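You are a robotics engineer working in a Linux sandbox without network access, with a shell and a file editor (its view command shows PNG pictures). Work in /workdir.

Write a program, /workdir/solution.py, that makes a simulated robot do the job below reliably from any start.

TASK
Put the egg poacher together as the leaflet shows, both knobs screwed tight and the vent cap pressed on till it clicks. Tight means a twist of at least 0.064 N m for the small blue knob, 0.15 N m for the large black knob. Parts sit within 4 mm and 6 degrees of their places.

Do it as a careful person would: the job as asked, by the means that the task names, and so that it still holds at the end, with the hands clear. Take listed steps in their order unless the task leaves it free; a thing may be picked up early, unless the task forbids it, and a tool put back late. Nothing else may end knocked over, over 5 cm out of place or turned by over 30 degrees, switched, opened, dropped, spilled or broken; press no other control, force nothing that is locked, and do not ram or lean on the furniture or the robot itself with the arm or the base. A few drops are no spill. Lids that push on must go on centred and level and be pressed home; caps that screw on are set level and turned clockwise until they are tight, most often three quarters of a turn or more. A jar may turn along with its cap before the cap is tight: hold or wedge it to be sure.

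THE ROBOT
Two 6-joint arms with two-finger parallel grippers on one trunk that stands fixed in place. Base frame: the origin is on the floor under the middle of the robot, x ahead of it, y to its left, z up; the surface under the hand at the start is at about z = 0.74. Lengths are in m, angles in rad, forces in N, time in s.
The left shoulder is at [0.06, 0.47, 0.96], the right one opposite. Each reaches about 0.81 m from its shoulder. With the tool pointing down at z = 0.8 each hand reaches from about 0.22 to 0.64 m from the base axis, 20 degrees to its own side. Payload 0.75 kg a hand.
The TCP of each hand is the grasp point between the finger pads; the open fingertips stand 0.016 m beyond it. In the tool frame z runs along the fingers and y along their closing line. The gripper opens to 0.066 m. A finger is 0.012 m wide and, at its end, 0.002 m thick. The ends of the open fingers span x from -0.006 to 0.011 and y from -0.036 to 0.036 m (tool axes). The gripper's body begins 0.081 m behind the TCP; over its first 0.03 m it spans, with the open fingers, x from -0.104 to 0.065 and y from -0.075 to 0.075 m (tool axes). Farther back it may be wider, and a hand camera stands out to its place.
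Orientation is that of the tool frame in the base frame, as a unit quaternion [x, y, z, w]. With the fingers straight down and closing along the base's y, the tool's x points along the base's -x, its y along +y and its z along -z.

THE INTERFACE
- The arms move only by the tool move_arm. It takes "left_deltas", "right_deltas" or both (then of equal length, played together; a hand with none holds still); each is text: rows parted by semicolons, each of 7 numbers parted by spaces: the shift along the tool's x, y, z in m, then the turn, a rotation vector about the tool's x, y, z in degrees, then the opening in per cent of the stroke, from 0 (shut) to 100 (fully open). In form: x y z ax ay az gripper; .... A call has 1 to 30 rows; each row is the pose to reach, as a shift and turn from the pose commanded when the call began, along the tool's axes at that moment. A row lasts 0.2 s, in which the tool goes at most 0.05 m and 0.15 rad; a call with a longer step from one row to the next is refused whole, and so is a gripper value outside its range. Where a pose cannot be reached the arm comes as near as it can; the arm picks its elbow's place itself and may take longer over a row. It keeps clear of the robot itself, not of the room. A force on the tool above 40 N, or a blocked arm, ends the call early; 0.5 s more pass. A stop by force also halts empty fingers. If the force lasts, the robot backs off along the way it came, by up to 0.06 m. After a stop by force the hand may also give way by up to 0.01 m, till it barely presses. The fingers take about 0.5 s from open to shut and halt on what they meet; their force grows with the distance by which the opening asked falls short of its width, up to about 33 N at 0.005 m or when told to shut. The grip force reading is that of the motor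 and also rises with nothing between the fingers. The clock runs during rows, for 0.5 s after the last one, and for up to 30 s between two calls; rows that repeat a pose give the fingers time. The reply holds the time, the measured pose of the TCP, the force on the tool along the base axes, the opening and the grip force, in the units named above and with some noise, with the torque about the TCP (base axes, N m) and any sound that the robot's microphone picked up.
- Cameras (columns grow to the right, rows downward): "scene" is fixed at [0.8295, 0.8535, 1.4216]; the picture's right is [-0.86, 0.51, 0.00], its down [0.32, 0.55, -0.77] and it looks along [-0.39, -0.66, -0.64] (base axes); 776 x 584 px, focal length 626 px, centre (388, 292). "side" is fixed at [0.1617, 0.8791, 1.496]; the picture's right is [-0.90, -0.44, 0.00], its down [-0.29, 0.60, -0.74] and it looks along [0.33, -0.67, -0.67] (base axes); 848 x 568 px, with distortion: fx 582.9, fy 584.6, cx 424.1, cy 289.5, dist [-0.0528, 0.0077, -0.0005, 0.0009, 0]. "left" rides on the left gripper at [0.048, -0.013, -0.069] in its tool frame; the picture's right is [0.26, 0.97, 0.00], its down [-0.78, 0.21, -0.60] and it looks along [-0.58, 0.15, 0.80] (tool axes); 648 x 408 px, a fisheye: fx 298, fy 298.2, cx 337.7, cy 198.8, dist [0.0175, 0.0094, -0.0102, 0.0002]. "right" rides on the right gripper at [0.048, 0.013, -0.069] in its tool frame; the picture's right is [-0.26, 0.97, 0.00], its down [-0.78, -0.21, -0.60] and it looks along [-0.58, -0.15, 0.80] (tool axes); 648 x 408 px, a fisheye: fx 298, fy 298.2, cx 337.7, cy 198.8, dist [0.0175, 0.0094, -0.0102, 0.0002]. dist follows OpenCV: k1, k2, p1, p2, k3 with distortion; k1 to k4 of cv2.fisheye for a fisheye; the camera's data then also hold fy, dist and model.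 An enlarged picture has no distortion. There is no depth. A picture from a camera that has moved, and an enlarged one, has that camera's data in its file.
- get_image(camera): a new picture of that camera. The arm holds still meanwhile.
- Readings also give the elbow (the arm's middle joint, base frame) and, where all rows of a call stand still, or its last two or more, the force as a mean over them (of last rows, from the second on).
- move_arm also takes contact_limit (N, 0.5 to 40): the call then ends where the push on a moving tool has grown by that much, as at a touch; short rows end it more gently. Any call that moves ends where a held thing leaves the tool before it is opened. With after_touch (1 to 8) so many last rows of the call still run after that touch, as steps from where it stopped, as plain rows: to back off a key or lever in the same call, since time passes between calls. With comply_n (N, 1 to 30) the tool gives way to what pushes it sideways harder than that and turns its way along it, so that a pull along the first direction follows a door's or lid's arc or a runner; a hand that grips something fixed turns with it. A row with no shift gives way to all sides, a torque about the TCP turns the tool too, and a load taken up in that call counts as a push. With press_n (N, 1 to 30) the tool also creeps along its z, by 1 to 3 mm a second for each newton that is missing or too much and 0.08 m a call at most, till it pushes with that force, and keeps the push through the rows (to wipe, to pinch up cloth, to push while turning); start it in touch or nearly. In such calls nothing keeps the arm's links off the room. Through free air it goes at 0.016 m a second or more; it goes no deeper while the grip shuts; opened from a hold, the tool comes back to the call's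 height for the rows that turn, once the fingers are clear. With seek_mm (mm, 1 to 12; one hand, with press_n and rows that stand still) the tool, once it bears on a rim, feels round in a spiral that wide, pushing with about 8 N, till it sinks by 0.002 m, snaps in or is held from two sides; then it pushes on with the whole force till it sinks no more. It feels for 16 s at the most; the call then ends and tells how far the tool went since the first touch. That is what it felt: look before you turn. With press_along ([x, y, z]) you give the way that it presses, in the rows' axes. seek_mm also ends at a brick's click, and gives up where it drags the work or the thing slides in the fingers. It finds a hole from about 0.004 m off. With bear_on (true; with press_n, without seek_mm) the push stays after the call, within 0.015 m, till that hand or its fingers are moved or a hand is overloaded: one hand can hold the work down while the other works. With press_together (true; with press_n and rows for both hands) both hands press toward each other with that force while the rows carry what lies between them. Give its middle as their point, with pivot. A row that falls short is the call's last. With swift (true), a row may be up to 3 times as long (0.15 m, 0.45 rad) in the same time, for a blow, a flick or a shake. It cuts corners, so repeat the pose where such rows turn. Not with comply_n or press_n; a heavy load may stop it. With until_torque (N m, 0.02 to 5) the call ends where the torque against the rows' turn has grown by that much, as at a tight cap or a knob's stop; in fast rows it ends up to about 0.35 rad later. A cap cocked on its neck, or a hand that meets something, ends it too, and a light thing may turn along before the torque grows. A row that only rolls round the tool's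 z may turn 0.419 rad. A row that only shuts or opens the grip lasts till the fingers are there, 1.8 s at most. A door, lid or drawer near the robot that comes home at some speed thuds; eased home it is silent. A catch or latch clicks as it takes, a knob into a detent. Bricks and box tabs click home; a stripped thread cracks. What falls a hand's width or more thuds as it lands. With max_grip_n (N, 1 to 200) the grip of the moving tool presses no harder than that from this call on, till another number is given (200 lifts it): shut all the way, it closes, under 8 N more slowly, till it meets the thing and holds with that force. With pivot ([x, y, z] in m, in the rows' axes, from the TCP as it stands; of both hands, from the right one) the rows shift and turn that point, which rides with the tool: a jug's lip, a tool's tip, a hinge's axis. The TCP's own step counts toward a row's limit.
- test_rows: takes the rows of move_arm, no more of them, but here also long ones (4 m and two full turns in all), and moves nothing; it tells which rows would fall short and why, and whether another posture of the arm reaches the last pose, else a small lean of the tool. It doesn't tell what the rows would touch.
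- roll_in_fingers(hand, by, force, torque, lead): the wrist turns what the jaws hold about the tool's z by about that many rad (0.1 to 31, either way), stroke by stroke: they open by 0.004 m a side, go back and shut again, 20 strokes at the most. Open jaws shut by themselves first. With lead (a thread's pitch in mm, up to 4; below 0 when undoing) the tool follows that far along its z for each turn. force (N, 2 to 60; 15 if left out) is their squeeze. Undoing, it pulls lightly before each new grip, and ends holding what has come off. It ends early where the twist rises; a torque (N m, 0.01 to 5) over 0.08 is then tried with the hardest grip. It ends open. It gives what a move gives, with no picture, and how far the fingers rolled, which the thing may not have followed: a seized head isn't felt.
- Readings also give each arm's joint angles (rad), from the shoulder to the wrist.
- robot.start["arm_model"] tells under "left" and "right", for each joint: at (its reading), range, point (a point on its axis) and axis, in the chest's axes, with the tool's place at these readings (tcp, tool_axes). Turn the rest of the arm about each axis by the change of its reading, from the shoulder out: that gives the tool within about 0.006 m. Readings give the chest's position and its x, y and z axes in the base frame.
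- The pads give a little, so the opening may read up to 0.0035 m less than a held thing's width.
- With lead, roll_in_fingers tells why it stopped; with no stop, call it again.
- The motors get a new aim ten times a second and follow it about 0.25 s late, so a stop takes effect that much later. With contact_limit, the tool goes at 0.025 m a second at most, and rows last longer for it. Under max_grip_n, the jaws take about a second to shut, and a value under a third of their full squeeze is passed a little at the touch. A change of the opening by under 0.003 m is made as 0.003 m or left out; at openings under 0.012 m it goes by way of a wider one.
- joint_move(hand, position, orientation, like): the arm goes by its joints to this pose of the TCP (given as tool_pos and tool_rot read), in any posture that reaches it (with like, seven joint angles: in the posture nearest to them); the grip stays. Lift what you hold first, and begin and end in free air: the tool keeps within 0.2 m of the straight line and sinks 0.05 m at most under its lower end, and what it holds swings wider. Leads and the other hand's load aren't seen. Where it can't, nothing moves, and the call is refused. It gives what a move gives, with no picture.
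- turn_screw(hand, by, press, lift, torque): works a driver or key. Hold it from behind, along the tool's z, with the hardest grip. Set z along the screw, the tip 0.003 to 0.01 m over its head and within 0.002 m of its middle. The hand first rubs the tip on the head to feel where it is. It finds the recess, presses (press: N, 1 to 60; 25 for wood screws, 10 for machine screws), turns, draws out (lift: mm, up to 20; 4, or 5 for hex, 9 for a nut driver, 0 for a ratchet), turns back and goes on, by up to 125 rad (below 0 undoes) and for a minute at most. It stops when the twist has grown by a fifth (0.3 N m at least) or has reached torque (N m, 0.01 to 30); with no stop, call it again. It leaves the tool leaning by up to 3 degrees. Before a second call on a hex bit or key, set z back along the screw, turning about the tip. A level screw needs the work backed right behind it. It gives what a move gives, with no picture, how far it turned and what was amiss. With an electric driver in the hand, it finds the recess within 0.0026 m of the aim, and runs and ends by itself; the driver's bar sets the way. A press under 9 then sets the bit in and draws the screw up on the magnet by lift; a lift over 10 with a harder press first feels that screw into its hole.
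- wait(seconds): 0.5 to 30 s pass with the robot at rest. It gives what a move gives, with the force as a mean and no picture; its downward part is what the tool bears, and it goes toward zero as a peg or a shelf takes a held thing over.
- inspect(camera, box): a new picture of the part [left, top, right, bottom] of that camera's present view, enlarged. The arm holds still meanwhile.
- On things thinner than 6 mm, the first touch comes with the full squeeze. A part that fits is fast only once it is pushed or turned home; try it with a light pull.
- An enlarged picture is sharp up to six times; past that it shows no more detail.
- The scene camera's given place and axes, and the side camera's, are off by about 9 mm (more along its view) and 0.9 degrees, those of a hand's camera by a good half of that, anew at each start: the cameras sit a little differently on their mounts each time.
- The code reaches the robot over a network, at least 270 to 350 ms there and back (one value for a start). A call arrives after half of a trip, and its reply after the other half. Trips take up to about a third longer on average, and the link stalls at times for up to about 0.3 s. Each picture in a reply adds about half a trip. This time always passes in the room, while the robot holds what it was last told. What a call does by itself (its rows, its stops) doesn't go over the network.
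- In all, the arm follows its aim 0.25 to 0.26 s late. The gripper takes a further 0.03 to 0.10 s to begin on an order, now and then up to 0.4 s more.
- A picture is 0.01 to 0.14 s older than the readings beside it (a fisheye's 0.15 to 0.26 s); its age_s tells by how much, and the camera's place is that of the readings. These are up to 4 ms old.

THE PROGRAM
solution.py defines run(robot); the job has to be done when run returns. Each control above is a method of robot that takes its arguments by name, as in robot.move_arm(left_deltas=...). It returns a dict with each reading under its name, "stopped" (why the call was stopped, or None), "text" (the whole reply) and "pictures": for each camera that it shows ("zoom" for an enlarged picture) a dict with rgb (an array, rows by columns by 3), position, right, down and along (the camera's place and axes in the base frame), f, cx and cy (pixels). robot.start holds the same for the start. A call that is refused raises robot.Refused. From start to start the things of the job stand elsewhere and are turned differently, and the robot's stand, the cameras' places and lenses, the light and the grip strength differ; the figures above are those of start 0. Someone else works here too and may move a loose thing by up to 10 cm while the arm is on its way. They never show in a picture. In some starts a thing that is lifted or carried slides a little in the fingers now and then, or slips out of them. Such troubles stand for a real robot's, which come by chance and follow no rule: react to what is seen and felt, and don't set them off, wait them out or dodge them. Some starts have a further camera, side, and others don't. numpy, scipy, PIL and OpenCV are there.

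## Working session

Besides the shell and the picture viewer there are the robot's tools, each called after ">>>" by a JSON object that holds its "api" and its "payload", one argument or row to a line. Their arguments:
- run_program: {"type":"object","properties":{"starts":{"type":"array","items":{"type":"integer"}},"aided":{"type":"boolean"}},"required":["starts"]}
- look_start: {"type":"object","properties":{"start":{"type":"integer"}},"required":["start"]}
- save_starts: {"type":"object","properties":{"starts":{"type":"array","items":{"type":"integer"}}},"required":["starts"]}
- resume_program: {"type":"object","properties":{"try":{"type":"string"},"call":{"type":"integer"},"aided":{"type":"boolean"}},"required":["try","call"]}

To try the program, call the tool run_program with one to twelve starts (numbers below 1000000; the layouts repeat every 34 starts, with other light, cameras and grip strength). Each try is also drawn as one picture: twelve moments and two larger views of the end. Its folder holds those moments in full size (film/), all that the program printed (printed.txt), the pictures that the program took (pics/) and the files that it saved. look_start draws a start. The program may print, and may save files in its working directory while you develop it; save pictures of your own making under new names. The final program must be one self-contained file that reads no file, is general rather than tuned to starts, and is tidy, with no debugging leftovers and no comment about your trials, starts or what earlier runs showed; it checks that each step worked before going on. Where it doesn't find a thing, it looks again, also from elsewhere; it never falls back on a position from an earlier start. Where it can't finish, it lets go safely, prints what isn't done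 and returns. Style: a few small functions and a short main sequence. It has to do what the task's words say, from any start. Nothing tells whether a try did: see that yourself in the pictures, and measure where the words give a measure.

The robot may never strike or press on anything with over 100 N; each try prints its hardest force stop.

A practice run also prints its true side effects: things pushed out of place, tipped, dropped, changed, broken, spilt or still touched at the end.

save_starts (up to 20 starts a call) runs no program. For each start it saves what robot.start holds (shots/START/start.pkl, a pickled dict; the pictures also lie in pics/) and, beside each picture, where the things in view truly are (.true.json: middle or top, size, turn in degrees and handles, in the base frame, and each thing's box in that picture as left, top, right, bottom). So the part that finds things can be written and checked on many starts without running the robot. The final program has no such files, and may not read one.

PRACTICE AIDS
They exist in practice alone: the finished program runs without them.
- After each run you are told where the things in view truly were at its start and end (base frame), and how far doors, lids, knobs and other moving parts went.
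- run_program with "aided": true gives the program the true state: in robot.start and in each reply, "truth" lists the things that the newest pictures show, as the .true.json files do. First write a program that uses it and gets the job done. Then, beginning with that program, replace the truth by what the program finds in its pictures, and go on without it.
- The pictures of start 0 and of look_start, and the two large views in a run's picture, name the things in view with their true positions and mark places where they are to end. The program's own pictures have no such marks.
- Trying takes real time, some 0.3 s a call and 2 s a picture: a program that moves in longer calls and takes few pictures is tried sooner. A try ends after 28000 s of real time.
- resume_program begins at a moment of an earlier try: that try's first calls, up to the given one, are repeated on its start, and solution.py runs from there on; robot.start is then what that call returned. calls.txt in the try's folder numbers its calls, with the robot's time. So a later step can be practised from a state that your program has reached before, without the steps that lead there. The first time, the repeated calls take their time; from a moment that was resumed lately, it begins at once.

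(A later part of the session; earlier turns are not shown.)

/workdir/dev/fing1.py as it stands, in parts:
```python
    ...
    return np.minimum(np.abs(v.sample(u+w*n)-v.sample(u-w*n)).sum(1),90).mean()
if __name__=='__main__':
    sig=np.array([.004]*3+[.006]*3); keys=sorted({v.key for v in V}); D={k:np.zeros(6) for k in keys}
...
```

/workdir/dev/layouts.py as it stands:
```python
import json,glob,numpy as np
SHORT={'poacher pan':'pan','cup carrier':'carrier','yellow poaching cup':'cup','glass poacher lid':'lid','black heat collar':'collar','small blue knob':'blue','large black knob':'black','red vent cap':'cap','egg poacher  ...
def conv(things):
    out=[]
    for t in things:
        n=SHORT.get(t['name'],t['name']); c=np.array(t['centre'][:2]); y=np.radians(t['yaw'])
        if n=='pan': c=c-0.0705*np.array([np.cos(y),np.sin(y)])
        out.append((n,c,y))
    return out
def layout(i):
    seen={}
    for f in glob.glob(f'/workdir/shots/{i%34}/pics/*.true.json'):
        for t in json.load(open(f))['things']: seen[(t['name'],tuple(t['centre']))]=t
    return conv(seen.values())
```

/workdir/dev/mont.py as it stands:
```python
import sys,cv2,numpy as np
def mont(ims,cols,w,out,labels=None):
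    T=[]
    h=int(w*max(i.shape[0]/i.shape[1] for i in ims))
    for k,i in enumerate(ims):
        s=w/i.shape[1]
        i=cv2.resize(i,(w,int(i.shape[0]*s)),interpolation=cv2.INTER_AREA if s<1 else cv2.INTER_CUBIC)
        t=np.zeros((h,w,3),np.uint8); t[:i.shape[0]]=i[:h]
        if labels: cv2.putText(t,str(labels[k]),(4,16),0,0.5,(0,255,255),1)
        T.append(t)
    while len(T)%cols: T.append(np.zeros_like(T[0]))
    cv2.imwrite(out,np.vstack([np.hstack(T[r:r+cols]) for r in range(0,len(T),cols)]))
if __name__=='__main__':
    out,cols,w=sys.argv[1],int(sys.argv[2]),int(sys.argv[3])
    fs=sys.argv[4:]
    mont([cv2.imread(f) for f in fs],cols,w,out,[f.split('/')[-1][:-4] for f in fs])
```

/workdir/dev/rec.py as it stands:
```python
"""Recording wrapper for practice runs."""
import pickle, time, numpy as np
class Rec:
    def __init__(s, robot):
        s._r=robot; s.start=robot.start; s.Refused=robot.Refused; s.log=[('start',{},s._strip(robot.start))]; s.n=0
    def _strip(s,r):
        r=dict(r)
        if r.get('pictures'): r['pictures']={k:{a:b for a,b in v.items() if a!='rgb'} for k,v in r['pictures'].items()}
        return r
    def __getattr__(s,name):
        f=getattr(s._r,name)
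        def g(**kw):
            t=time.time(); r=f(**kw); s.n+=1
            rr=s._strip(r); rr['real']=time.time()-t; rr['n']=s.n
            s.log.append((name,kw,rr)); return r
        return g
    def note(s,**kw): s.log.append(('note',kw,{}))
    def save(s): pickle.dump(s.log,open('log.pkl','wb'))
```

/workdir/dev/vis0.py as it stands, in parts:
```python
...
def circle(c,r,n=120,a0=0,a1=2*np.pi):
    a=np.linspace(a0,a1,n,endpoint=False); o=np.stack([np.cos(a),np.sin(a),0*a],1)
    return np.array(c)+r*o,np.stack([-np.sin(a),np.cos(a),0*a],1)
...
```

```bash
cd /workdir; cat src/d_bench.py src/e_handling.py dev/harness.py
```

```text
# ---------------------------------------------------------------- the things on the table

SURVEY = ((0.33, 0.36, 0), (0.28, 0.10, 0), (0.44, 0.15, -20), (0.50, 0.30, -70),
          (0.54, 0.30, 20), (0.45, 0.35, 90), (0.52, 0.50, 20))
PARKING = (0.33, 0.45, 0)


@dataclass(eq=False)
class Thing:
    """A part as last seen. `mark` names it as a landmark for as long as it stays put."""
    part: Part
    pose: np.ndarray
    level: float = TABLE
    votes: np.ndarray = 0.0
    mark: int = 0

    @property
    def xy(self):
        return self.pose[:2, 3]

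    @property
    def yaw(self):
        return bearing(self.pose[:, 0])

    @property
    def footprint(self):
        """Upright cylinders (x, y, radius, top) that enclose it."""
        top = self.level + self.part.height * MM
        handle = [[*apply(self.pose, np.array([r * MM, 0, 0]))[:2], 0.016, top] for r in range(115, 240, 15)]
        return np.array([[*self.xy, self.part.radius, top]] + handle * (self.part is PAN))

    def moved_to(self, pose):
        self.pose, self.votes, self.mark = pose, 0.0, self.mark + 1

    def update(self, view, fit):
        yaw = fit.yaw if self.part in (CARRIER, LID) else self.yaw
        if self.part in (PAN, CUP):
            self.votes = self.votes + (tab_votes if self.part is CUP else handle_votes)(view, fit.pose)
            yaw = YAWS[gaussian_filter1d(self.votes, 1.5, mode="wrap").argmax()]
        self.pose = upright(fit.xy, fit.pose[2, 3], yaw)


def gap(cylinders, others):
    """The least free distance between two sets of footprints."""
    return (norm(cylinders[:, None, :2] - others[:, :2]) - cylinders[:, 2:3] - others[:, 2]).min()


class Bench:
    """Both arms and all the parts."""

    def __init__(self, robot):
        self.left, self.right = self.arms = Arm(robot, "left"), Arm(robot, "right")
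        self.things, self.busy = [], None

    def __getitem__(self, part):
        return next(thing for thing in self.things if thing.part is part)

    def use(self, arm):
        """Park the other arm, so that this one has the table to itself."""
        if self.busy not in (None, arm):
            self.busy.travel(overlook(self.busy, *PARKING), opening=STROKE)
        self.busy = arm
        return arm


def overlook(arm, x, y, yaw):
    side = np.sign(arm.shoulder[1])
    return frame([x, side * y, TABLE + 0.26], rot(side * yaw * DEG * UP) @ rot([0, 10 * DEG, 0]) @ DOWN)


def sweep(bench, arm):
    """Pictures of this arm's half of the table."""
    views = []
    for station in SURVEY:
        bench.use(arm).travel(overlook(arm, *station), opening=STROKE)
        views.append(arm.look())
    return views


def calibrate_on(arm, views):
    for _ in range(2):
        arm.sightings = []
        for view in views:
            for part, fit in find_large(view).items():
                arm.note(view, fit, f"{part.name} 0", TABLE)
        arm.calibrate()
        for view in views:
            arm.place_view(view)


def identify(views, parts, known=()):
    """Things for these parts, at the places that most views agree on and that nothing else claims."""
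    claims, things = [], []
    for part in set(parts):
        seen = [(view, fit) for view in views for fit in find(view, part)]
        for _, first in seen:
            near = [(view, fit) for view, fit in seen if norm(fit.xy - first.xy) < 0.025]
            claims.append((sum(fit.quality for _, fit in near), part, near))
    for _, part, near in sorted(claims, key=lambda claim: -claim[0]):
        thing = Thing(part, np.eye(4))
        for view, fit in sorted(near, key=lambda pair: pair[1].quality):
            thing.update(view, fit)
        wanted = sum(other.part is part for other in things) < parts.count(part)
        if wanted and all(gap(thing.footprint[:1], other.footprint) > -0.02 for other in (*known, *things)):
            things.append(thing)
    return things


def map_table(views, things):
    """Places on the table and how far each lies from its edge or from anything unknown."""
    grid = np.stack(np.broadcast_arrays(*np.ix_(*(np.arange(*span, 0.01) for span in AREA.T)), TABLE), -1)
    table = sum(bare_table(view, grid) for view in views) > 0
    for x, y, radius, _ in np.vstack([thing.footprint for thing in things]):
        table |= norm(grid[..., :2] - [x, y]) < radius + 0.02
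    table = cv2.morphologyEx(np.pad(table.astype(np.uint8), 3), cv2.MORPH_CLOSE, np.ones((3, 3)))
    room = cv2.distanceTransform(table, cv2.DIST_L2, 5)[3:-3, 3:-3] * 0.01
    return grid[..., :2].reshape(-1, 2), room.ravel()


def survey(bench):
    """Calibrate both arms and find every part."""
    views, parts = [], [part for part in LARGE + SMALL for _ in range(part.count)]
    for arm in bench.arms:
        own = sweep(bench, arm)
        calibrate_on(arm, own)
        views += own
    bench.things = identify(views, parts)
    bench.places, bench.room = map_table(views, bench.things)


# ---------------------------------------------------------------- handling

GRIPS = {  # part: height of the grip, width between the pads (mm), pads' offset from the roll axis
    CARRIER: (9, 16, 3), LID: (52.5, 14, 3), CUP: (42, 4, 3), COLLAR: (6, 50, 3),
    BLUE_KNOB: (14, 24, 0), BLACK_KNOB: (20, 36, 0), CAP: (10, 18, 2)}
PAD = 10.8 * MM
BODY = np.array([[x, y, -81] for x in (-30, 30) for y in (-75, -40, 40, 75)]
                + [[x, y, z] for x, z in ((-104, -81), (-65, -81), (65, -62), (40, -62)) for y in (-30, 0, 30)]) * MM


def backed(pose, distance):
    return pose @ frame(-distance * UP)


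def lifted(pose, height):
    return frame(pose[:3, 3] + height * UP, pose[:3, :3])


def gape(part):
    return min(STROKE, (GRIPS[part][1] + 20) * MM)


def grips(part, lean, by_rim):
    """Tool poses in the part's frame whose fingers lean by this angle."""
    height, _, offset = GRIPS[part]
    finger = rot([0, -lean, 0]) @ DOWN
    if by_rim:
        sites = [upright(heading(turn) * 30 * MM, 24 * MM, turn) @ frame(0, rot([0, 25 * DEG, 0]))
                 for turn in np.arange(60, 301, 15) * DEG]
    elif part is CUP:
        sites = [upright((31.5 * MM, 0), height * MM)]
    else:
        sites = [upright((0, 0), (height + 4 * abs(np.sin(lean))) * MM, turn) for turn in np.arange(0, 180, 15) * DEG]
    return [site @ frame(0, rot(side * np.pi / 2 * UP) @ finger) @ frame([-offset * MM, 0, -PAD])
            for site in sites for side in (-1, 1)]


def clearance(bench, tool, opening, spared=()):
    """How far the hand stays from the furniture and from the other things."""
    fingers = [finger_corners(opening, side, length) for side in (-1, 1) for length in np.arange(0, 0.08, 0.015)]
    points = apply(tool, np.vstack(fingers + [BODY]))
    x, y, radius, top = np.vstack([thing.footprint for thing in bench.things if thing not in spared]).T
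    beside = norm(points[:, None, :2] - np.c_[x, y]) - radius
    body = points[-len(BODY):]
    leaflet = 0.72 + 0.3 * (body[:, 2] - TABLE) - body[:, 0] + np.maximum(0, abs(body[:, 1] - 0.2) - 0.33)
    platform = np.maximum(points[:, 0] - 0.195, points[:, 2] - TABLE - 0.05)
    return min(np.maximum(beside, points[:, 2:] - top).min(), body[:, 2].min() - TABLE, leaflet.min(), platform.min())


def best_grip(bench, arm, thing, most_lean, target=None, by_rim=False):
    """The most upright clear grip that the arm reaches, at the target too; None if there is none."""
    for lean in np.arange(0, most_lean + 1, 4) * DEG:
        options = []
        for grip in grips(thing.part, lean, by_rim) + grips(thing.part, -lean, by_rim) * int(0 < lean < 21 * DEG):
            tool = thing.pose @ grip
            free = clearance(bench, tool, gape(thing.part), [thing])
            if free < 6 * MM:
                continue
            poses = [tool, backed(tool, 0.03), lifted(tool, 0.01)] + ([] if target is None else [target @ grip])
            joints = arm.solve_all(poses)
            if joints is not None:
                options.append((min(free, 0.02) / 0.01 - abs(joints[:, 5]).max() - abs(joints[0, 3]), len(options), grip))
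        if options:
            return max(options)[2]
    return None


def sight(arm, thing, view, slack):
    """Update a thing from a view in which it stands within `slack` of where it was; False if it doesn't show."""
    part = thing.part
    if slack < 0.01:
        fits = [fit_part(view, part, upright(thing.xy, thing.level, thing.yaw), slack)]
        fits = [fit for fit in fits if fit.match > 0.3 and fit.shown > 0.3]
    else:
        fits = find(view, part, thing.xy + np.array([[-slack], [slack]]), thing.level)
    if not fits:
        return False
    fit = min(fits, key=lambda fit: norm(fit.xy - thing.xy))
    if norm(fit.xy - thing.xy) > 0.02:
        thing.moved_to(thing.pose)
    if part in LARGE and fit.match > 0.4:
        arm.note(view, fit, f"{part.name} {thing.mark}", thing.level)
        seen = inverse(view.camera) @ fit.pose
        arm.calibrate()
        arm.place_view(view)
        fit.pose = view.camera @ seen
    thing.update(view, fit)
    return True


def pick(bench, arm, thing, choose):
    """Steer the fingers round a thing and lift it a little; returns its pose in the hand."""
    bench.use(arm)
    part = thing.part
    arm.travel(arm.raised(thing.pose @ choose(), TABLE + (0.17 if part in LARGE else 0.13)), opening=STROKE)
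    if not sight(arm, thing, arm.look(), 0.12):
        raise Failure(f"the {part.name} is not where it was")
    grip = choose()
    arm.move(backed(thing.pose @ grip, 0.04))
    if not sight(arm, thing, arm.look(), 5 * MM):
        raise Failure(f"the {part.name} is not where it was")
    arm.move(backed(thing.pose @ grip, 0.018), opening=gape(part))
    sight(arm, thing, arm.look(), 2 * MM)
    arm.trim(backed(thing.pose @ grip, 0.008))
    arm.settle(thing.pose @ grip)
    held = inverse(arm.tool) @ thing.pose
    width = arm.grip(0)
    return held, width


def in_hand(arm, part, held, view):
    """The pose of a held part in the tool's frame, measured anew."""
    guess = arm.tool @ held
    spread = np.diag([2 * MM, 2 * MM, 2 * MM, 0.04, 0.04, 0.04]) ** 2
    fit = fit_edges(view, lambda pose: outline(part, view, pose), part.colour, guess, spread, 18)
    return inverse(arm.tool) @ fit.pose, fit


def hook(arm, centre, pull):
    """The tool pose with open fingers against the inside of the pan's wall, on the side of the pull."""
    tip = np.r_[centre + 80 * MM * pull, TABLE + 0.036]
    pose = arm.reaching(tip + 0.016 * UP, bearing(-pull))
    return None if pose is None else frame(tip - 0.016 * pose[:3, 2], pose[:3, :3])


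# ---------------------------------------------------------------- dev harness
import sys, pickle, traceback, time
sys.path.insert(0, '/workdir/dev')
from rec import Rec
from layouts import conv
np.set_printoptions(precision=1, suppress=True, linewidth=200)
SHORT = dict(pan=PAN, carrier=CARRIER, lid=LID, cup=CUP, collar=COLLAR, blue=BLUE_KNOB, black=BLACK_KNOB, cap=CAP)
_look = Arm.look
def look_and_save(self):
    view = _look(self)
    n = self.robot.n
    cv2.imwrite(f'i{n:04d}.png', view.lens['rgb'][:, :, ::-1])
    self.robot.note(view=n, arm=self.name, q=view.q, opening=view.opening, error=self.error.copy(), spread=self.error_spread.copy(), mount=self.mount, white=self.white)
    return view
Arm.look = look_and_save
def say(robot, *a): print(f'[{robot.n}]', *a, flush=True)
def dump(bench, name):
    arms = [{k: v for k, v in a.__dict__.items() if k not in ('robot', 'reading')} for a in bench.arms]
    things = [{**t.__dict__, 'part': t.part.name} for t in bench.things]
    n = bench.left.robot.n
    pickle.dump(dict(arms=arms, things=things, busy=bench.busy and bench.busy.name, n=n, places=getattr(bench, 'places', None), room=getattr(bench, 'room', None)), open(f'state_{name}.pkl', 'wb'))
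    print(f'[{n}] checkpoint {name}', flush=True)
def restore(robot, name):
    import glob
    S = [(pickle.load(open(f, 'rb')), f) for f in sorted(glob.glob(f'/workdir/runs/*/state_{name}.pkl'), reverse=True)]
    s, f = min(S, key=lambda s: round(sum(abs(a['q'] - np.array(robot.start[a['name'] + '_joint angles'])[JOINTS]).sum() for a in s[0]['arms']), 3))
    print('restored', f, s['n']); bench = Bench.__new__(Bench); arms = []
    reply = robot.wait(seconds=0.5); robot.n = s['n'] + 1
    for d in s['arms']:
        a = Arm.__new__(Arm); a.__dict__.update(d); a.robot = robot; a.reading = reply; arms.append(a)
    bench.left, bench.right = bench.arms = tuple(arms); parts = {p.name: p for p in SHORT.values()}
    bench.things = [Thing(**{k: v for k, v in {**t, 'part': parts[t['part']]}.items() if k in Thing.__dataclass_fields__}) for t in s['things']]
    bench.busy = {a.name: a for a in arms}.get(s['busy'])
    bench.places, bench.room = s.get('places'), s.get('room')
    return bench
def true_things(robot):
    t = robot.start['truth']; t = t['things'] if isinstance(t, dict) else t
    return [Thing(SHORT[n], upright(c, TABLE, y)) for n, c, y in conv(t) if n in SHORT]
def guarded(robot, main):
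    robot = Rec(robot)
    try: main(robot)
    except Exception: traceback.print_exc(file=sys.stdout)
    finally: robot.save()
def tr(robot, reply=None):
    """short truth from a fresh look"""
    t = (reply or robot.get_image(camera='scene')).get('truth'); t = t['things'] if isinstance(t, dict) else t
    return t
def brief(things, *names):
    return ' | '.join(f"{t['name'].split()[-1]} {np.array(t['centre']) * 1000} y{t['yaw']} t{t['tilt']}" for t in things if any(n in t['name'] for n in names))
def force(arm): return np.array(arm.reading.get(arm.name + '_mean force', arm.read('force')))
```

```bash
cd /workdir; for f in dev/rec.py dev/layouts.py dev/tv.py dev/x2.py dev/x4.py dev/x5.py dev/x6.py; do echo "#### $f"; cat $f; done; ls runs | tail -30; cat runs/016_start0/printed.txt | tail -30
```

```text
#### dev/rec.py
"""Recording wrapper for practice runs."""
import pickle, time, numpy as np
class Rec:
    def __init__(s, robot):
        s._r=robot; s.start=robot.start; s.Refused=robot.Refused; s.log=[('start',{},s._strip(robot.start))]; s.n=0
    def _strip(s,r):
        r=dict(r)
        if r.get('pictures'): r['pictures']={k:{a:b for a,b in v.items() if a!='rgb'} for k,v in r['pictures'].items()}
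        return r
    def __getattr__(s,name):
        f=getattr(s._r,name)
        def g(**kw):
            t=time.time(); r=f(**kw); s.n+=1
            rr=s._strip(r); rr['real']=time.time()-t; rr['n']=s.n
            s.log.append((name,kw,rr)); return r
        return g
    def note(s,**kw): s.log.append(('note',kw,{}))
    def save(s): pickle.dump(s.log,open('log.pkl','wb'))
#### dev/layouts.py
import json,glob,numpy as np
SHORT={'poacher pan':'pan','cup carrier':'carrier','yellow poaching cup':'cup','glass poacher lid':'lid','black heat collar':'collar','small blue knob':'blue','large black knob':'black','red vent cap':'cap','egg poacher leaflet':'leaflet'}
def conv(things):
    out=[]
    for t in things:
        n=SHORT.get(t['name'],t['name']); c=np.array(t['centre'][:2]); y=np.radians(t['yaw'])
        if n=='pan': c=c-0.0705*np.array([np.cos(y),np.sin(y)])
        out.append((n,c,y))
    return out
def layout(i):
    seen={}
    for f in glob.glob(f'/workdir/shots/{i%34}/pics/*.true.json'):
        for t in json.load(open(f))['things']: seen[(t['name'],tuple(t['centre']))]=t
    return conv(seen.values())
#### dev/tv.py
"""Offline helpers."""
import sys,pickle,glob,time; sys.path.insert(0,'/workdir/dev')
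from core import *; from layouts import layout,conv; from mont import mont
np.set_printoptions(precision=1,suppress=True,linewidth=200)
P=dict(pan=PAN,carrier=CARRIER,lid=LID,cup=CUP,collar=COLLAR,blue=BLUE_KNOB,black=BLACK_KNOB,cap=CAP)
class Fake:
    def __init__(s,i): s.start=pickle.load(open(f'/workdir/shots/{i}/start.pkl','rb'))
def canvas(v,s=1,mask=True):
    im=v.lens['rgb'][:,:,::-1].copy()
    if mask:
        e=cv2.morphologyEx(v.free,cv2.MORPH_GRADIENT,np.ones((2,2)))>0; im[e]=(160,0,160)
    return cv2.resize(im,None,fx=s,fy=s,interpolation=cv2.INTER_CUBIC)
def dots(im,v,X,col=(0,0,255),s=1):
    for u in v.pixels(X):
        x,y=int(round((u[0]+.5)*s-.5)),int(round((u[1]+.5)*s-.5))
        if 0<=x<im.shape[1] and 0<=y<im.shape[0]: im[y:y+2,x:x+2]=col
def show(im,v,part,pose,col=(0,0,255),s=1,txt=None):
    dots(im,v,apply(pose,outline(part,v,pose)[0]),col,s)
    if txt: u=(v.pixels(pose[:3,3])*s).astype(int); cv2.putText(im,txt,(int(u[0]),int(u[1])),0,.45,col,1)
def replay(run,start):
    """yield (arm, picture) for the hand pictures of an old-format run"""
    L=pickle.load(open(f'{run}/log.pkl','rb')); r=Fake(start); A={h:Arm(r,h) for h in('left','right')}; last=None
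    for h,a in A.items(): a.calibrate_mount(r.start['pictures'][h])
    for name,k,rep in L[1:]:
        if 'left_tool_pos' in rep: last=rep
        if name=='get_image' and k['camera'] in A:
            f=glob.glob(f"{run}/i{rep['n']:03d}.png")
            if f:
                a=A[k['camera']]; a.take_in(last); p=dict(rep['pictures'][k['camera']]); p['rgb']=cv2.imread(f[0])[:,:,::-1].copy(); yield a,p,rep['n']
def views(run,state=None,only=None):
    """yield (n, arm, view) of a harness run; calibration as at that time, or from state_<state>.pkl"""
    L=pickle.load(open(f'{run}/log.pkl','rb')); s=int(run.rstrip('/').split('start')[-1].split('_')[0])
    r=Fake(s%34); 
    if 'arm_model' in L[0][2]:
        for h in('left','right'): L[0][2]['pictures'][h]['rgb']=r.start['pictures'][h]['rgb']
        r.start=L[0][2]
    A={h:Arm(r,h) for h in('left','right')}; S=state and pickle.load(open(state if '/' in state else f'{run}/state_{state}.pkl','rb'))
    for i,(name,k,rep) in enumerate(L):
        if name=='note' and 'view' in k and (only is None or k['view'] in only):
            a=A[k['arm']]; p=dict(L[i-1][2]['pictures'][a.name]); p['rgb']=cv2.imread(f"{run}/i{k['view']:04d}.png")[:,:,::-1].copy()
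            a.error,a.error_spread,a.mount,a.white=k['error'],k['spread'],k['mount'],k['white']
            if S:
                d=[x for x in S['arms'] if x['name']==a.name][0]; a.error,a.error_spread=d['error'],d['error_spread']
            a.q=k['q']; a.reading={a.name+'_opening':k['opening']}
            v=a.view_of(p); v.truth=L[i-1][2].get('truth'); v.tool=a.tool
            yield k['view'],a,v
#### dev/x2.py
WORK = np.array([0.32, 0.04])
def report(arm, goal, tag):
    m = twist_between(arm.tool, goal); say(arm.robot, tag, 'miss mm', m[:3] * 1000, 'deg', np.degrees(m[3:]), 'F', force(arm))
def main(robot):
    bench = Bench(robot)
    for a in bench.arms: a.calibrate_mount(robot.start['pictures'][a.name])
    survey(bench); dump(bench, 'survey')
    pan = bench[PAN]; say(robot, 'pan', pan.xy * 1000, np.degrees(pan.yaw))
    for k in range(3):
        way = WORK - pan.xy
        if norm(way) < 0.006: break
        pull = way / norm(way)
        arm = bench.use(min(bench.arms, key=lambda a: max(norm(p + .08 * pull - a.shoulder[:2]) for p in (pan.xy, WORK))))
        arm.travel(arm.raised(hook(arm, pan.xy, pull), TABLE + 0.19), opening=STROKE)
        say(robot, arm.name, 'sight', sight(arm, pan, arm.look(), 0.12), pan.xy * 1000)
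        way = WORK - pan.xy; pull = way / norm(way)
        g = hook(arm, pan.xy - 0.012 * pull, pull)
        arm.move(lifted(g, 0.04), g, opening=0.03); report(arm, g, 'in')
        g = hook(arm, WORK, pull)
        arm.move(g, speed=0.3); report(arm, g, 'dragged'); arm.look()
        g = hook(arm, WORK - 0.012 * pull, pull)
        arm.move(g, arm.raised(g, TABLE + 0.19), opening=0.03); arm.grip(STROKE)
        pan.moved_to(upright(WORK, TABLE, pan.yaw))
        say(robot, 'sight', sight(arm, pan, arm.look(), 0.06), pan.xy * 1000, brief(tr(robot), 'pan'))
    dump(bench, 'dragged')
    arm = bench.use(bench.left); carrier = bench[CARRIER]
    for yaw in (0, -60, 60):
        arm.travel(arm.raised(arm.reaching(np.r_[pan.xy, TABLE + .1], yaw * DEG - .6), TABLE + 0.21), opening=STROKE)
        say(robot, 'sight', sight(arm, pan, arm.look(), 0.03), pan.xy * 1000, np.degrees(pan.yaw))
    held, width = pick(bench, arm, carrier, lambda: best_grip(bench, arm, carrier, 20))
    say(robot, 'width', width, 'held', held[:3, 3] * 1000, 'grip', arm.read('grip_force'), 'F', force(arm))
    arm.move(lifted(arm.tool, 0.03)); say(robot, 'lifted', arm.read('opening'), force(arm))
    h2, fit = in_hand(arm, CARRIER, held, arm.look()); say(robot, 'in hand', twist_between(held, h2) * [1000, 1000, 1000, 57, 57, 57], fit.match, fit.shown)
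    yaw = carrier.yaw + wrap(pan.yaw - carrier.yaw, np.pi / 2)
    goal = upright(pan.xy, TABLE + 0.0495, yaw) @ inverse(h2)
    arm.travel(lifted(goal, 0.03), TABLE + 0.105); report(arm, lifted(goal, .03), 'over')
    v = arm.look(); h3, fit = in_hand(arm, CARRIER, h2, v); say(robot, 'in hand', twist_between(h2, h3) * [1000, 1000, 1000, 57, 57, 57], fit.match, fit.shown)
    goal = upright(pan.xy, TABLE + 0.0495, yaw) @ inverse(h3)
    for h in (0.02, 0.014, 0.008, 0.002, -0.003):
        arm.trim(lifted(goal, h)); report(arm, goal, f'h {h}')
        if h in (0.014, -0.003): arm.look()
    arm.grip(gape(CARRIER)); arm.move(lifted(arm.tool, 0.09), opening=STROKE); arm.look()
    say(robot, brief(tr(robot), 'pan', 'carrier'))
    carrier.moved_to(upright(pan.xy, TABLE + .0495, yaw)); carrier.level = TABLE + .0495
    dump(bench, 'carrier')
def run(robot): guarded(robot, main)
#### dev/x4.py
def report(arm, goal, tag):
    m = twist_between(arm.tool, goal); say(arm.robot, tag, 'miss', m[:3] * 1000, np.degrees(m[3:]), 'F', force(arm), 'T', arm.read('ft_torque') * 100)
def main(robot):
    bench = restore(robot, 'carrier'); carrier = bench[CARRIER]; carrier.level = TABLE + .046
    arm = bench.use(bench.left); knob = bench[BLUE_KNOB]
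    say(robot, 'sight', sight(arm, carrier, arm.look(), 0.004), carrier.pose[:3, 3] * 1000)
    held, width = pick(bench, arm, knob, lambda: best_grip(bench, arm, knob, 0))
    say(robot, 'width', width, 'held', held[:3, 3] * 1000, 'grip', arm.read('grip_force'))
    arm.move(lifted(arm.tool, 0.03))
    h2, fit = in_hand(arm, BLUE_KNOB, held, arm.look()); say(robot, 'in hand', twist_between(held, h2) * [1000, 1000, 1000, 57, 57, 57], fit.match, fit.shown)
    held = frame([h2[0, 3], 0, held[2, 3]], held[:3, :3])
    def goal():
        g = arm.leaning(np.r_[carrier.xy, 0], -110 * DEG, 0); g = frame(0, g[:3, :3])
        return frame(np.r_[carrier.xy, carrier.level + .0145] - g[:3, :3] @ held[:3, 3], g[:3, :3])
    arm.travel(lifted(goal(), 0.04), TABLE + 0.13)
    for h in (0.022, 0.014, 0.010):
        say(robot, 'sight', sight(arm, carrier, arm.look(), 0.003), carrier.pose[:3, 3] * 1000)
        arm.trim(lifted(goal(), h)); report(arm, goal(), f'h {h}')
    arm.settle(lifted(goal(), .010), 0.0006); report(arm, goal(), 'settled')
    say(robot, 'sight', sight(arm, carrier, arm.look(), 0.003), carrier.pose[:3, 3] * 1000)
    say(robot, brief(tr(robot), 'carrier', 'blue'))
    knob.held = None
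    pickle.dump((held, goal()), open('held.pkl', 'wb')); dump(bench, 'blue_over')
    for h in (0.007, 0.004, 0.001, -0.002):
        arm.trim(lifted(goal(), h)); report(arm, goal(), f'h {h}')
    arm.look(); say(robot, brief(tr(robot), 'carrier', 'blue'))
    for k in range(8):
        c = arm.command.copy(); arm.send([c + np.eye(6)[5] * s * 30 * DEG * arm.axes[5] @ arm.rest[:3, 2] if False else c + np.eye(6)[5] * s * 30 * DEG * np.sign(arm.axes[5] @ arm.rest[:3, 2]) for s in (.25, .5, .75, 1)])
        report(arm, goal(), f'turn {k} {arm.reading["stopped"]}')
    print(arm.reading['text'][:900])
    arm.look(); say(robot, brief(tr(robot), 'carrier', 'blue'))
    dump(bench, 'blue_turned')
def run(robot): guarded(robot, main)
#### dev/x5.py
def report(arm, goal, tag):
    m = twist_between(arm.tool, goal); say(arm.robot, tag, 'miss', m[:3] * 1000, 'q6 %.0f' % np.degrees(arm.q[5]), 'lag %.0f' % (1000 * (arm.command - arm.q)[5]), 'F', force(arm), 'Tz %.2f' % arm.read('ft_torque')[2], arm.reading['stopped'] or '', *[l for l in arm.reading['text'].split('\n') if 'sound' in l or 'heard' in l])
def yaws(robot):
    t = {x['name'].split()[-1] if 'blue' not in x['name'] else 'blue': x for x in tr(robot)}
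    return ' '.join(f"{k} {np.array(t[k]['centre']) * 1000} {t[k]['yaw']}" for k in ('carrier', 'blue')) + f" pan {t['pan']['yaw']}"
def main(robot):
    bench = restore(robot, 'blue_over'); arm = bench.left
    held, goal = pickle.load(open('/workdir/runs/012_start0/held.pkl', 'rb'))
    for h in (0.007, 0.005):
        arm.trim(lifted(goal, h)); report(arm, goal, f'h {h}')
    cw = np.eye(6)[5] * np.sign(arm.axes[5] @ arm.rest[:3, 2])
    J = arm.true_chain(arm.q)[1]; push = J[:3].T @ (-10 * UP) / STIFFNESS; down = np.linalg.solve(J, [0, 0, -1e-3, 0, 0, 0])
    print('push', push * 1000)
    for stroke in range(5):
        c = arm.command; arm.send([c + push * s for s in (.5, 1, 1)]); report(arm, goal, 'pressed')
        k = 0
        while arm.command @ cw < 2.2:
            c = arm.command; arm.send([c + (cw * 0.14 + down * 2 * .14 / 6.28) * s for s in range(1, 7)]); report(arm, goal, 'turn'); k += 1
            if k % 2 == 0: say(robot, yaws(robot))
        c = arm.command; arm.send([c - push * s for s in (.5, 1, 1)]); arm.grip(0.04); report(arm, goal, 'open')
        c = arm.command; back = -2.8 - c @ cw; arm.send([c + cw * back * s / 14 for s in range(1, 15)]); arm.grip(0); report(arm, goal, 'regrip %.1f' % (1000 * arm.read('opening')))
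        dump(bench, f'stroke{stroke}')
def run(robot): guarded(robot, main)
#### dev/x6.py
def report(arm, goal, tag):
    m = twist_between(arm.tool, goal); say(arm.robot, tag, 'miss', m[:3] * 1000, 'q6 %.0f' % np.degrees(arm.q[5]), 'lag %.0f' % (1000 * (arm.command - arm.q)[5]), 'F', force(arm), 'Tz %.2f' % arm.read('ft_torque')[2], arm.reading['stopped'] or '', *[l for l in arm.reading['text'].split('\n') if 'sound' in l or 'heard' in l])
def yaws(robot):
    t = {x['name'].split()[-1] if 'blue' not in x['name'] else 'blue': x for x in tr(robot)}
    return ' '.join(f"{k} {np.array(t[k]['centre']) * 1000} {t[k]['yaw']}" for k in ('carrier', 'blue')) + f" pan {t['pan']['yaw']}"
def main(robot):
    bench = restore(robot, 'stroke4'); arm = bench.left
    held, goal = pickle.load(open('/workdir/runs/012_start0/held.pkl', 'rb'))
    cw = np.eye(6)[5] * np.sign(arm.axes[5] @ arm.rest[:3, 2])
    J = arm.true_chain(arm.q)[1]; push = J[:3].T @ (-10 * UP) / STIFFNESS; down = np.linalg.solve(J, [0, 0, -1e-3, 0, 0, 0])
    for stroke in range(5, 10):
        c = arm.command; arm.send([c + push * s for s in (.5, 1, 1)])
        for k in range(3):
            c = arm.command; arm.send([c + (cw * 0.14 + down * .14 / 6.28) * s for s in range(1, 14)], until_torque=0.08); report(arm, goal, 'turn')
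            if arm.reading['stopped']: break
        say(robot, yaws(robot))
        if arm.reading['stopped']:
            dump(bench, 'tight'); print([l for l in arm.reading['text'].split('\n') if not l.startswith(('right', 'chest', 'truth'))])
            for k in range(8):
                c = arm.command; arm.send([c + cw * 0.03 * s for s in (1, 2, 3)]); report(arm, goal, 'more'); 
                if k % 2: say(robot, yaws(robot))
            break
        c = arm.command; arm.send([c - push * s for s in (.5, 1, 1)]); arm.grip(0.04)
        c = arm.command; back = -2.8 - c @ cw; arm.send([c + cw * back * s / 14 for s in range(1, 15)]); arm.grip(0); report(arm, goal, 'regrip %.1f' % (1000 * arm.read('opening')))
        dump(bench, f'stroke{stroke}')
def run(robot): guarded(robot, main)
004_start0
005_start0
006_start13
006_start2
006_start24
006_start8
007_start0
007_start1
008_start0
008_start1
009_start0
009_start1
009_start10
009_start14
009_start17
009_start21
009_start23
009_start27
009_start3
009_start30
009_start33
009_start5
010_start0
010_start10
011_start0
012_start0
013_start0
014_start0
015_start0
016_start0
[172] turn miss [0.3 1.2 4.4] q6 57 lag -10 F [-1.7  5.3  7.5] Tz -0.03 
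[173] turn miss [0.6 1.3 5.1] q6 -47 lag -11 F [ 1.2 -1.9 11.4] Tz -0.02 
[174] turn miss [0.6 0.9 5.5] q6 -152 lag -11 F [ 1.8 -0.5 10.3] Tz -0.02 
[175] carrier [315.  38. 797.] -43.0 blue [315.  38. 813.] 41.0 pan -39.0
[179] regrip 22.4 miss [0.8 1.5 5.4] q6 161 lag -3 F [-0.6  2.4  0. ] Tz 0.01 
[179] checkpoint stroke5
[181] turn miss [1.1 1.2 5.9] q6 57 lag -8 F [-0.3  1.9 12. ] Tz -0.01 
[182] turn miss [1.1 0.6 6.3] q6 -48 lag -6 F [ 0.3 -0.6  8.8] Tz 0.01 
[183] turn miss [1.2 1.  6.6] q6 -152 lag -5 F [-2.   3.3  8.1] Tz 0.02 
[184] carrier [315.  39. 797.] -43.0 blue [315.  39. 812.] 89.0 pan -39.0
[188] regrip 22.4 miss [1.2 1.1 6.4] q6 160 lag -1 F [ 0.5 -0.6  0.9] Tz 0.01 
[188] checkpoint stroke6
[190] turn miss [1.3 0.9 6.8] q6 57 lag -8 F [ 0.1  0.8 13.2] Tz 0.02 
[191] turn miss [0.9 0.6 7.1] q6 -48 lag -9 F [ 1.4  0.2 10.7] Tz -0.01 
[192] turn miss [1.2 0.3 7.5] q6 -126 lag 0 F [-2.3  4.3 -1.6] Tz 0.06 stopped in row 11 (left hand): the torque grew by the amount asked; the commanded pose is now the measured one
[193] carrier [315.  40. 799.] -43.0 blue [315.  40. 813.] 164.0 pan -39.0
[193] checkpoint tight
['time_s: 328.0', 'left_tool_pos: [0.3156, 0.0451, 0.8186]', 'left_tool_rot: [0.999, -0.027, -0.017, 0.005]', 'left_force: [-2.3, 4.3, -1.6]', 'left_ft_torque: [-0.19, -0.08, 0.06]', 'left_opening: 0.0214', 'left_grip_force: 33.0', 'left_joint angles: [1.016, 0.668, 0.0, 1.389, 0.038, 1.094, -2.197]', 'left_elbow: [0.1829, 0.272, 1.1591]', "left joints allow a turn about the tool's z of: [0.873, -5.236]", 'stopped in row 11 (left hand): the torque grew by the amount asked; the commanded pose is now the measured one']
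[194] more miss [0.6 0.2 7.4] q6 -130 lag -13 F [-1.1  1.1  0.2] Tz 0.04 
[195] more miss [0.6 0.8 8.2] q6 -135 lag -14 F [ 1.5 -2.5 -0.2] Tz 0.07 
[196] carrier [315.  39. 798.] -52.0 blue [315.  39. 812.] 154.0 pan -39.0
[197] more miss [1.1 0.5 8.4] q6 -141 lag -10 F [ 3.2 -5.7 -0.1] Tz 0.02 
[198] more miss [0.8 0.4 8.3] q6 -145 lag -18 F [-0.4  0.8  0. ] Tz 0.11 
[199] carrier [315.  39. 798.] -62.0 blue [315.  39. 812.] 144.0 pan -39.0
[200] more miss [0.9 0.4 8.4] q6 -151 lag -15 F [-1.4  1.7  0.2] Tz 0.07 
[201] more miss [0.6 0.3 8.3] q6 -156 lag -14 F [-1.7  1.6  0.4] Tz 0.06 
[202] carrier [315.  40. 798.] -73.0 blue [315.  40. 812.] 133.0 pan -39.0
[203] more miss [0.8 0.1 8. ] q6 -161 lag -12 F [-3.   4.6 -1. ] Tz 0.03 
[204] more miss [0.9 0.2 8. ] q6 -167 lag -6 F [-0.6 -0.1  0.1] Tz -0.01 
[205] carrier [315.  40. 798.] -84.0 blue [315.  40. 812.] 123.0 pan -39.0
```

View /workdir/start0/pics/000_scene.png

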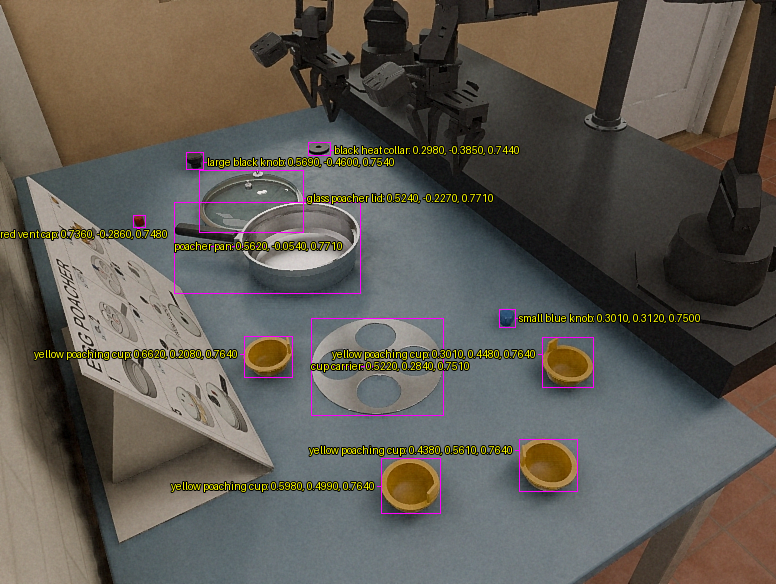

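```bash
cd /workdir; ls runs/003_start8/pics runs/016_start0 | head -60; cat runs/016_start0/*.txt | grep -v '^\[' | tail -5 | cut -c1-300
```

```text
runs/003_start8/pics:
000_left.json
000_left.png
000_right.json
000_right.png
000_scene.json
000_scene.png
000_side.json
000_side.png
001_zoom.json
001_zoom.png
002_zoom.json
002_zoom.png
003_zoom.json
003_zoom.png
004_zoom.json
004_zoom.png
005_zoom.json
005_zoom.png
006_zoom.json
006_zoom.png
007_zoom.json
007_zoom.png
008_zoom.json
008_zoom.png
009_zoom.json
009_zoom.png

runs/016_start0:
calls.txt
film
film.png
log.pkl
pics
printed.txt
solution.py
state_stroke5.pkl
state_stroke6.pkl
state_tight.pkl
202 338.8 s get_image
203 340.6 s move_arm
204 342.1 s move_arm
205 342.4 s get_image
restored /workdir/runs/015_start0/state_stroke4.pkl 169
```

```bash
cd /workdir; python3 dev/mont.py /tmp/leaf.png 3 620 runs/003_start8/pics/00[1-9]_zoom.png; python3 -c "
import cv2; print(cv2.imread('/tmp/leaf.png').shape)"
```

```text
(1398, 1860, 3)
```

View /tmp/leaf.png

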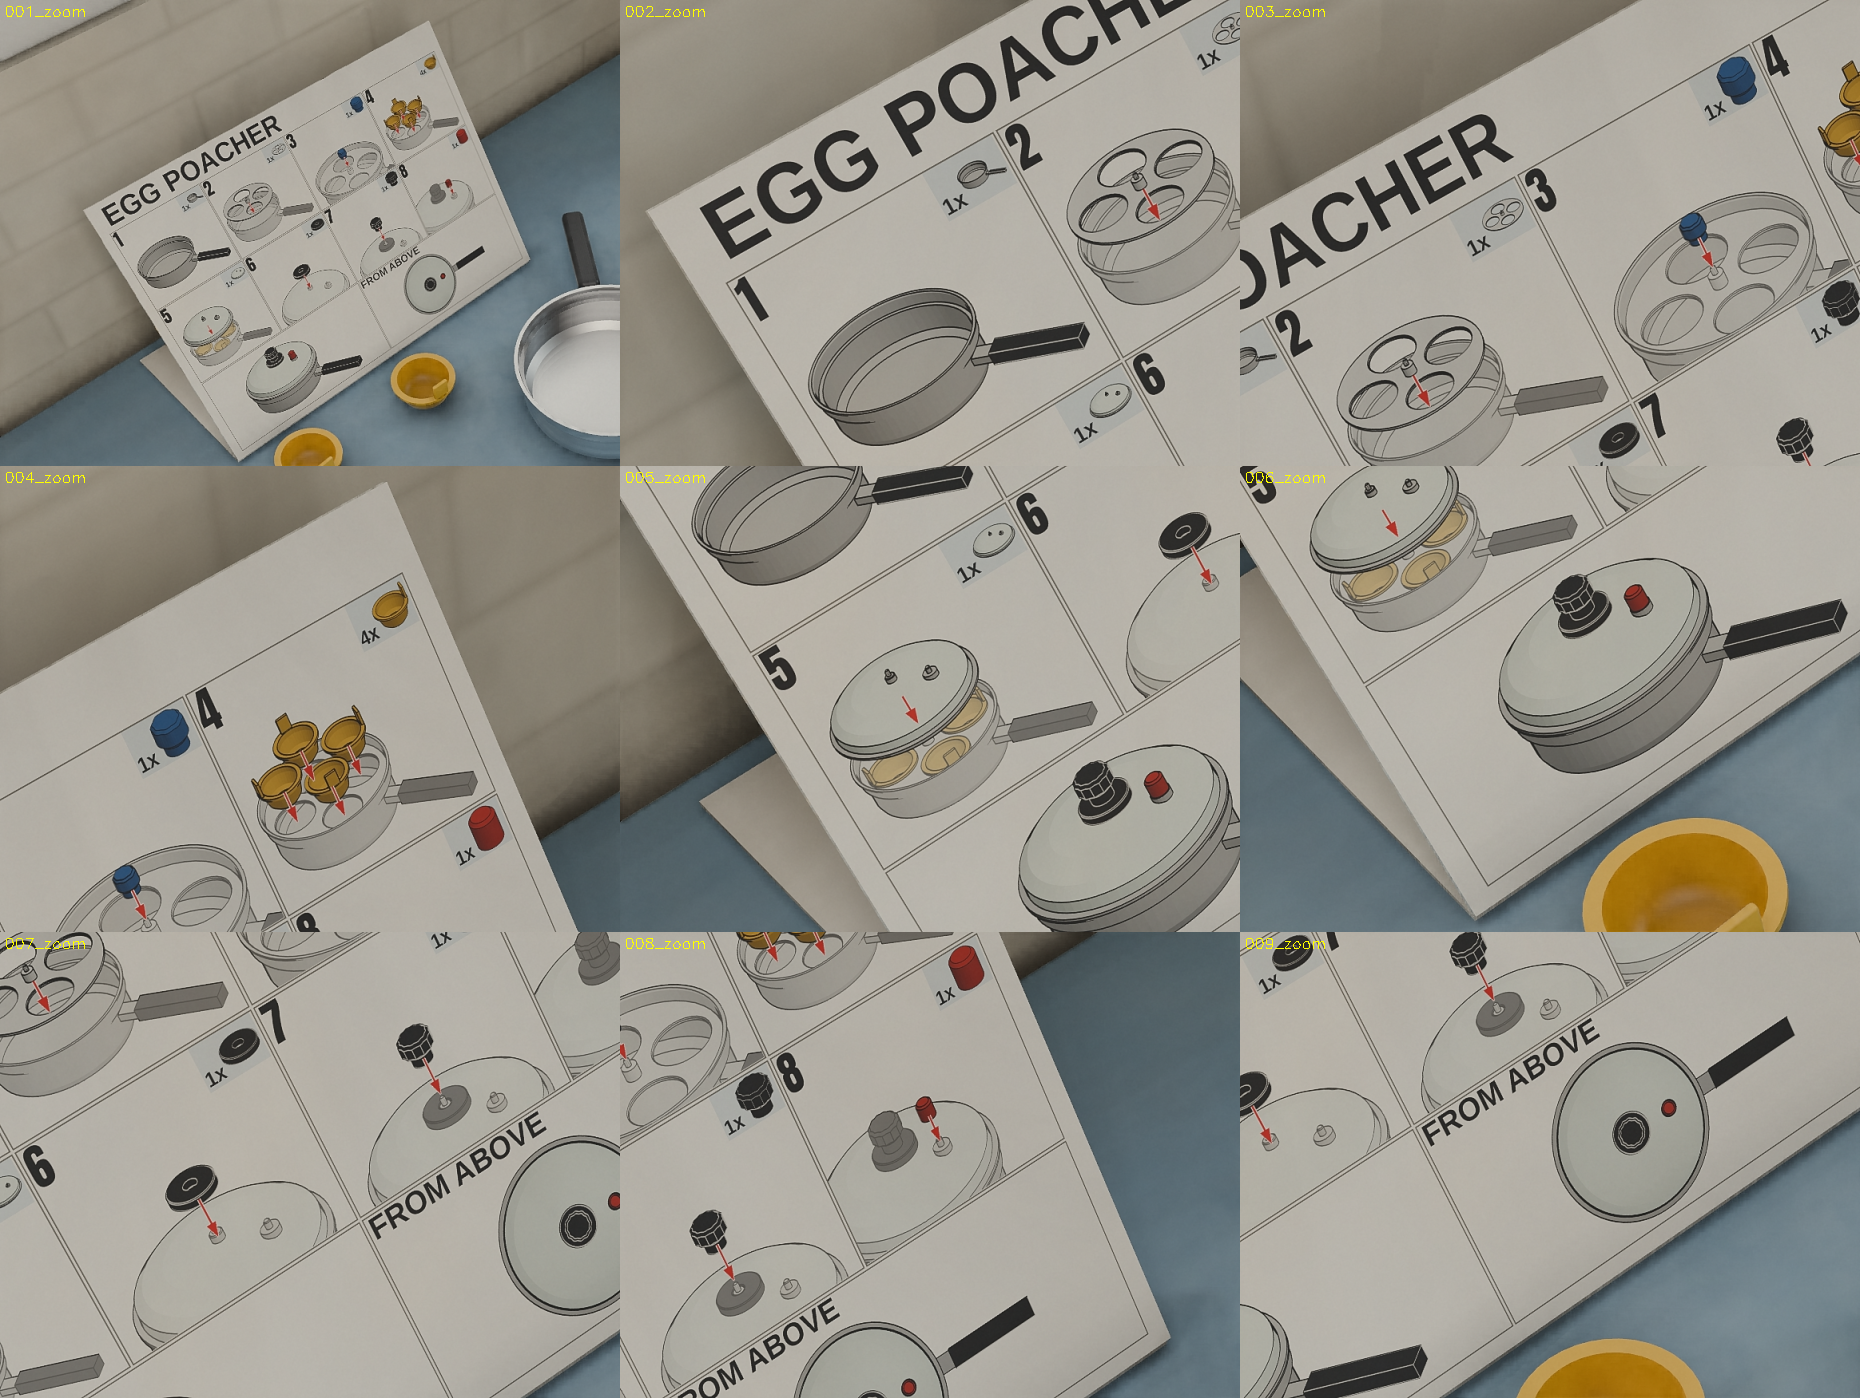

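```bash
cd /workdir; cat > dev/plot.py <<'EOF'
import sys; sys.path.insert(0,'/workdir/dev')
import numpy as np, cv2
from layouts import layout
COL=dict(pan=(90,90,90),carrier=(170,170,170),lid=(120,180,120),cup=(0,190,230),collar=(120,0,120),blue=(255,60,0),black=(0,0,0),cap=(0,0,255))
R=dict(pan=.104,carrier=.098,lid=.104,cup=.035,collar=.025,blue=.012,black=.018,cap=.009)
S=250
def px(p): return (int((0.72-p[1])*S),int((0.85-p[0])*S))
def base(title=''):
    im=np.full((int(.72*S),int(1.5*S),3),255,np.uint8)
    for s in(.47,-.47): cv2.circle(im,px((.06,s)),int(.585*S),(220,220,220),1)
    cv2.line(im,px((.195,1)),px((.195,-1)),(200,200,200),1); cv2.putText(im,title,(3,14),0,.5,(0,0,200),1)
    cv2.rectangle(im,(0,0),im.shape[1::-1],(0,0,0),1); return im
def draw(im,n,c,y,th=-1,col=None):
    col=col or COL[n]; cv2.circle(im,px(c),int(R[n]*S),col,2 if R[n]>.05 and th<0 else th)
    d=np.array([np.cos(y),np.sin(y)])
    if n=='pan': cv2.line(im,px(c+.104*d),px(c+.245*d),col,4 if th<0 else 1)
    if n=='lid': cv2.circle(im,px(c+.056*d),2,col,-1)
    if n=='cup': cv2.circle(im,px(c+.031*d),2,(0,0,0),-1)
def grid(ims,cols):
    ims=ims+[ims[0]*0+255]*(-len(ims)%cols); return np.vstack([np.hstack(ims[i:i+cols]) for i in range(0,len(ims),cols)])
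if __name__=='__main__':
    ims=[]
    for i in range(34):
        im=base(str(i)); cv2.circle(im,px((.32,.04)),int(.104*S),(200,200,255),1)
        for n,c,y in layout(i):
            if n in R: draw(im,n,c,y)
        ims.append(im)
    cv2.imwrite('/tmp/lay.png',grid(ims,5))
EOF
python3 dev/plot.py
```

```text
(no output)
```

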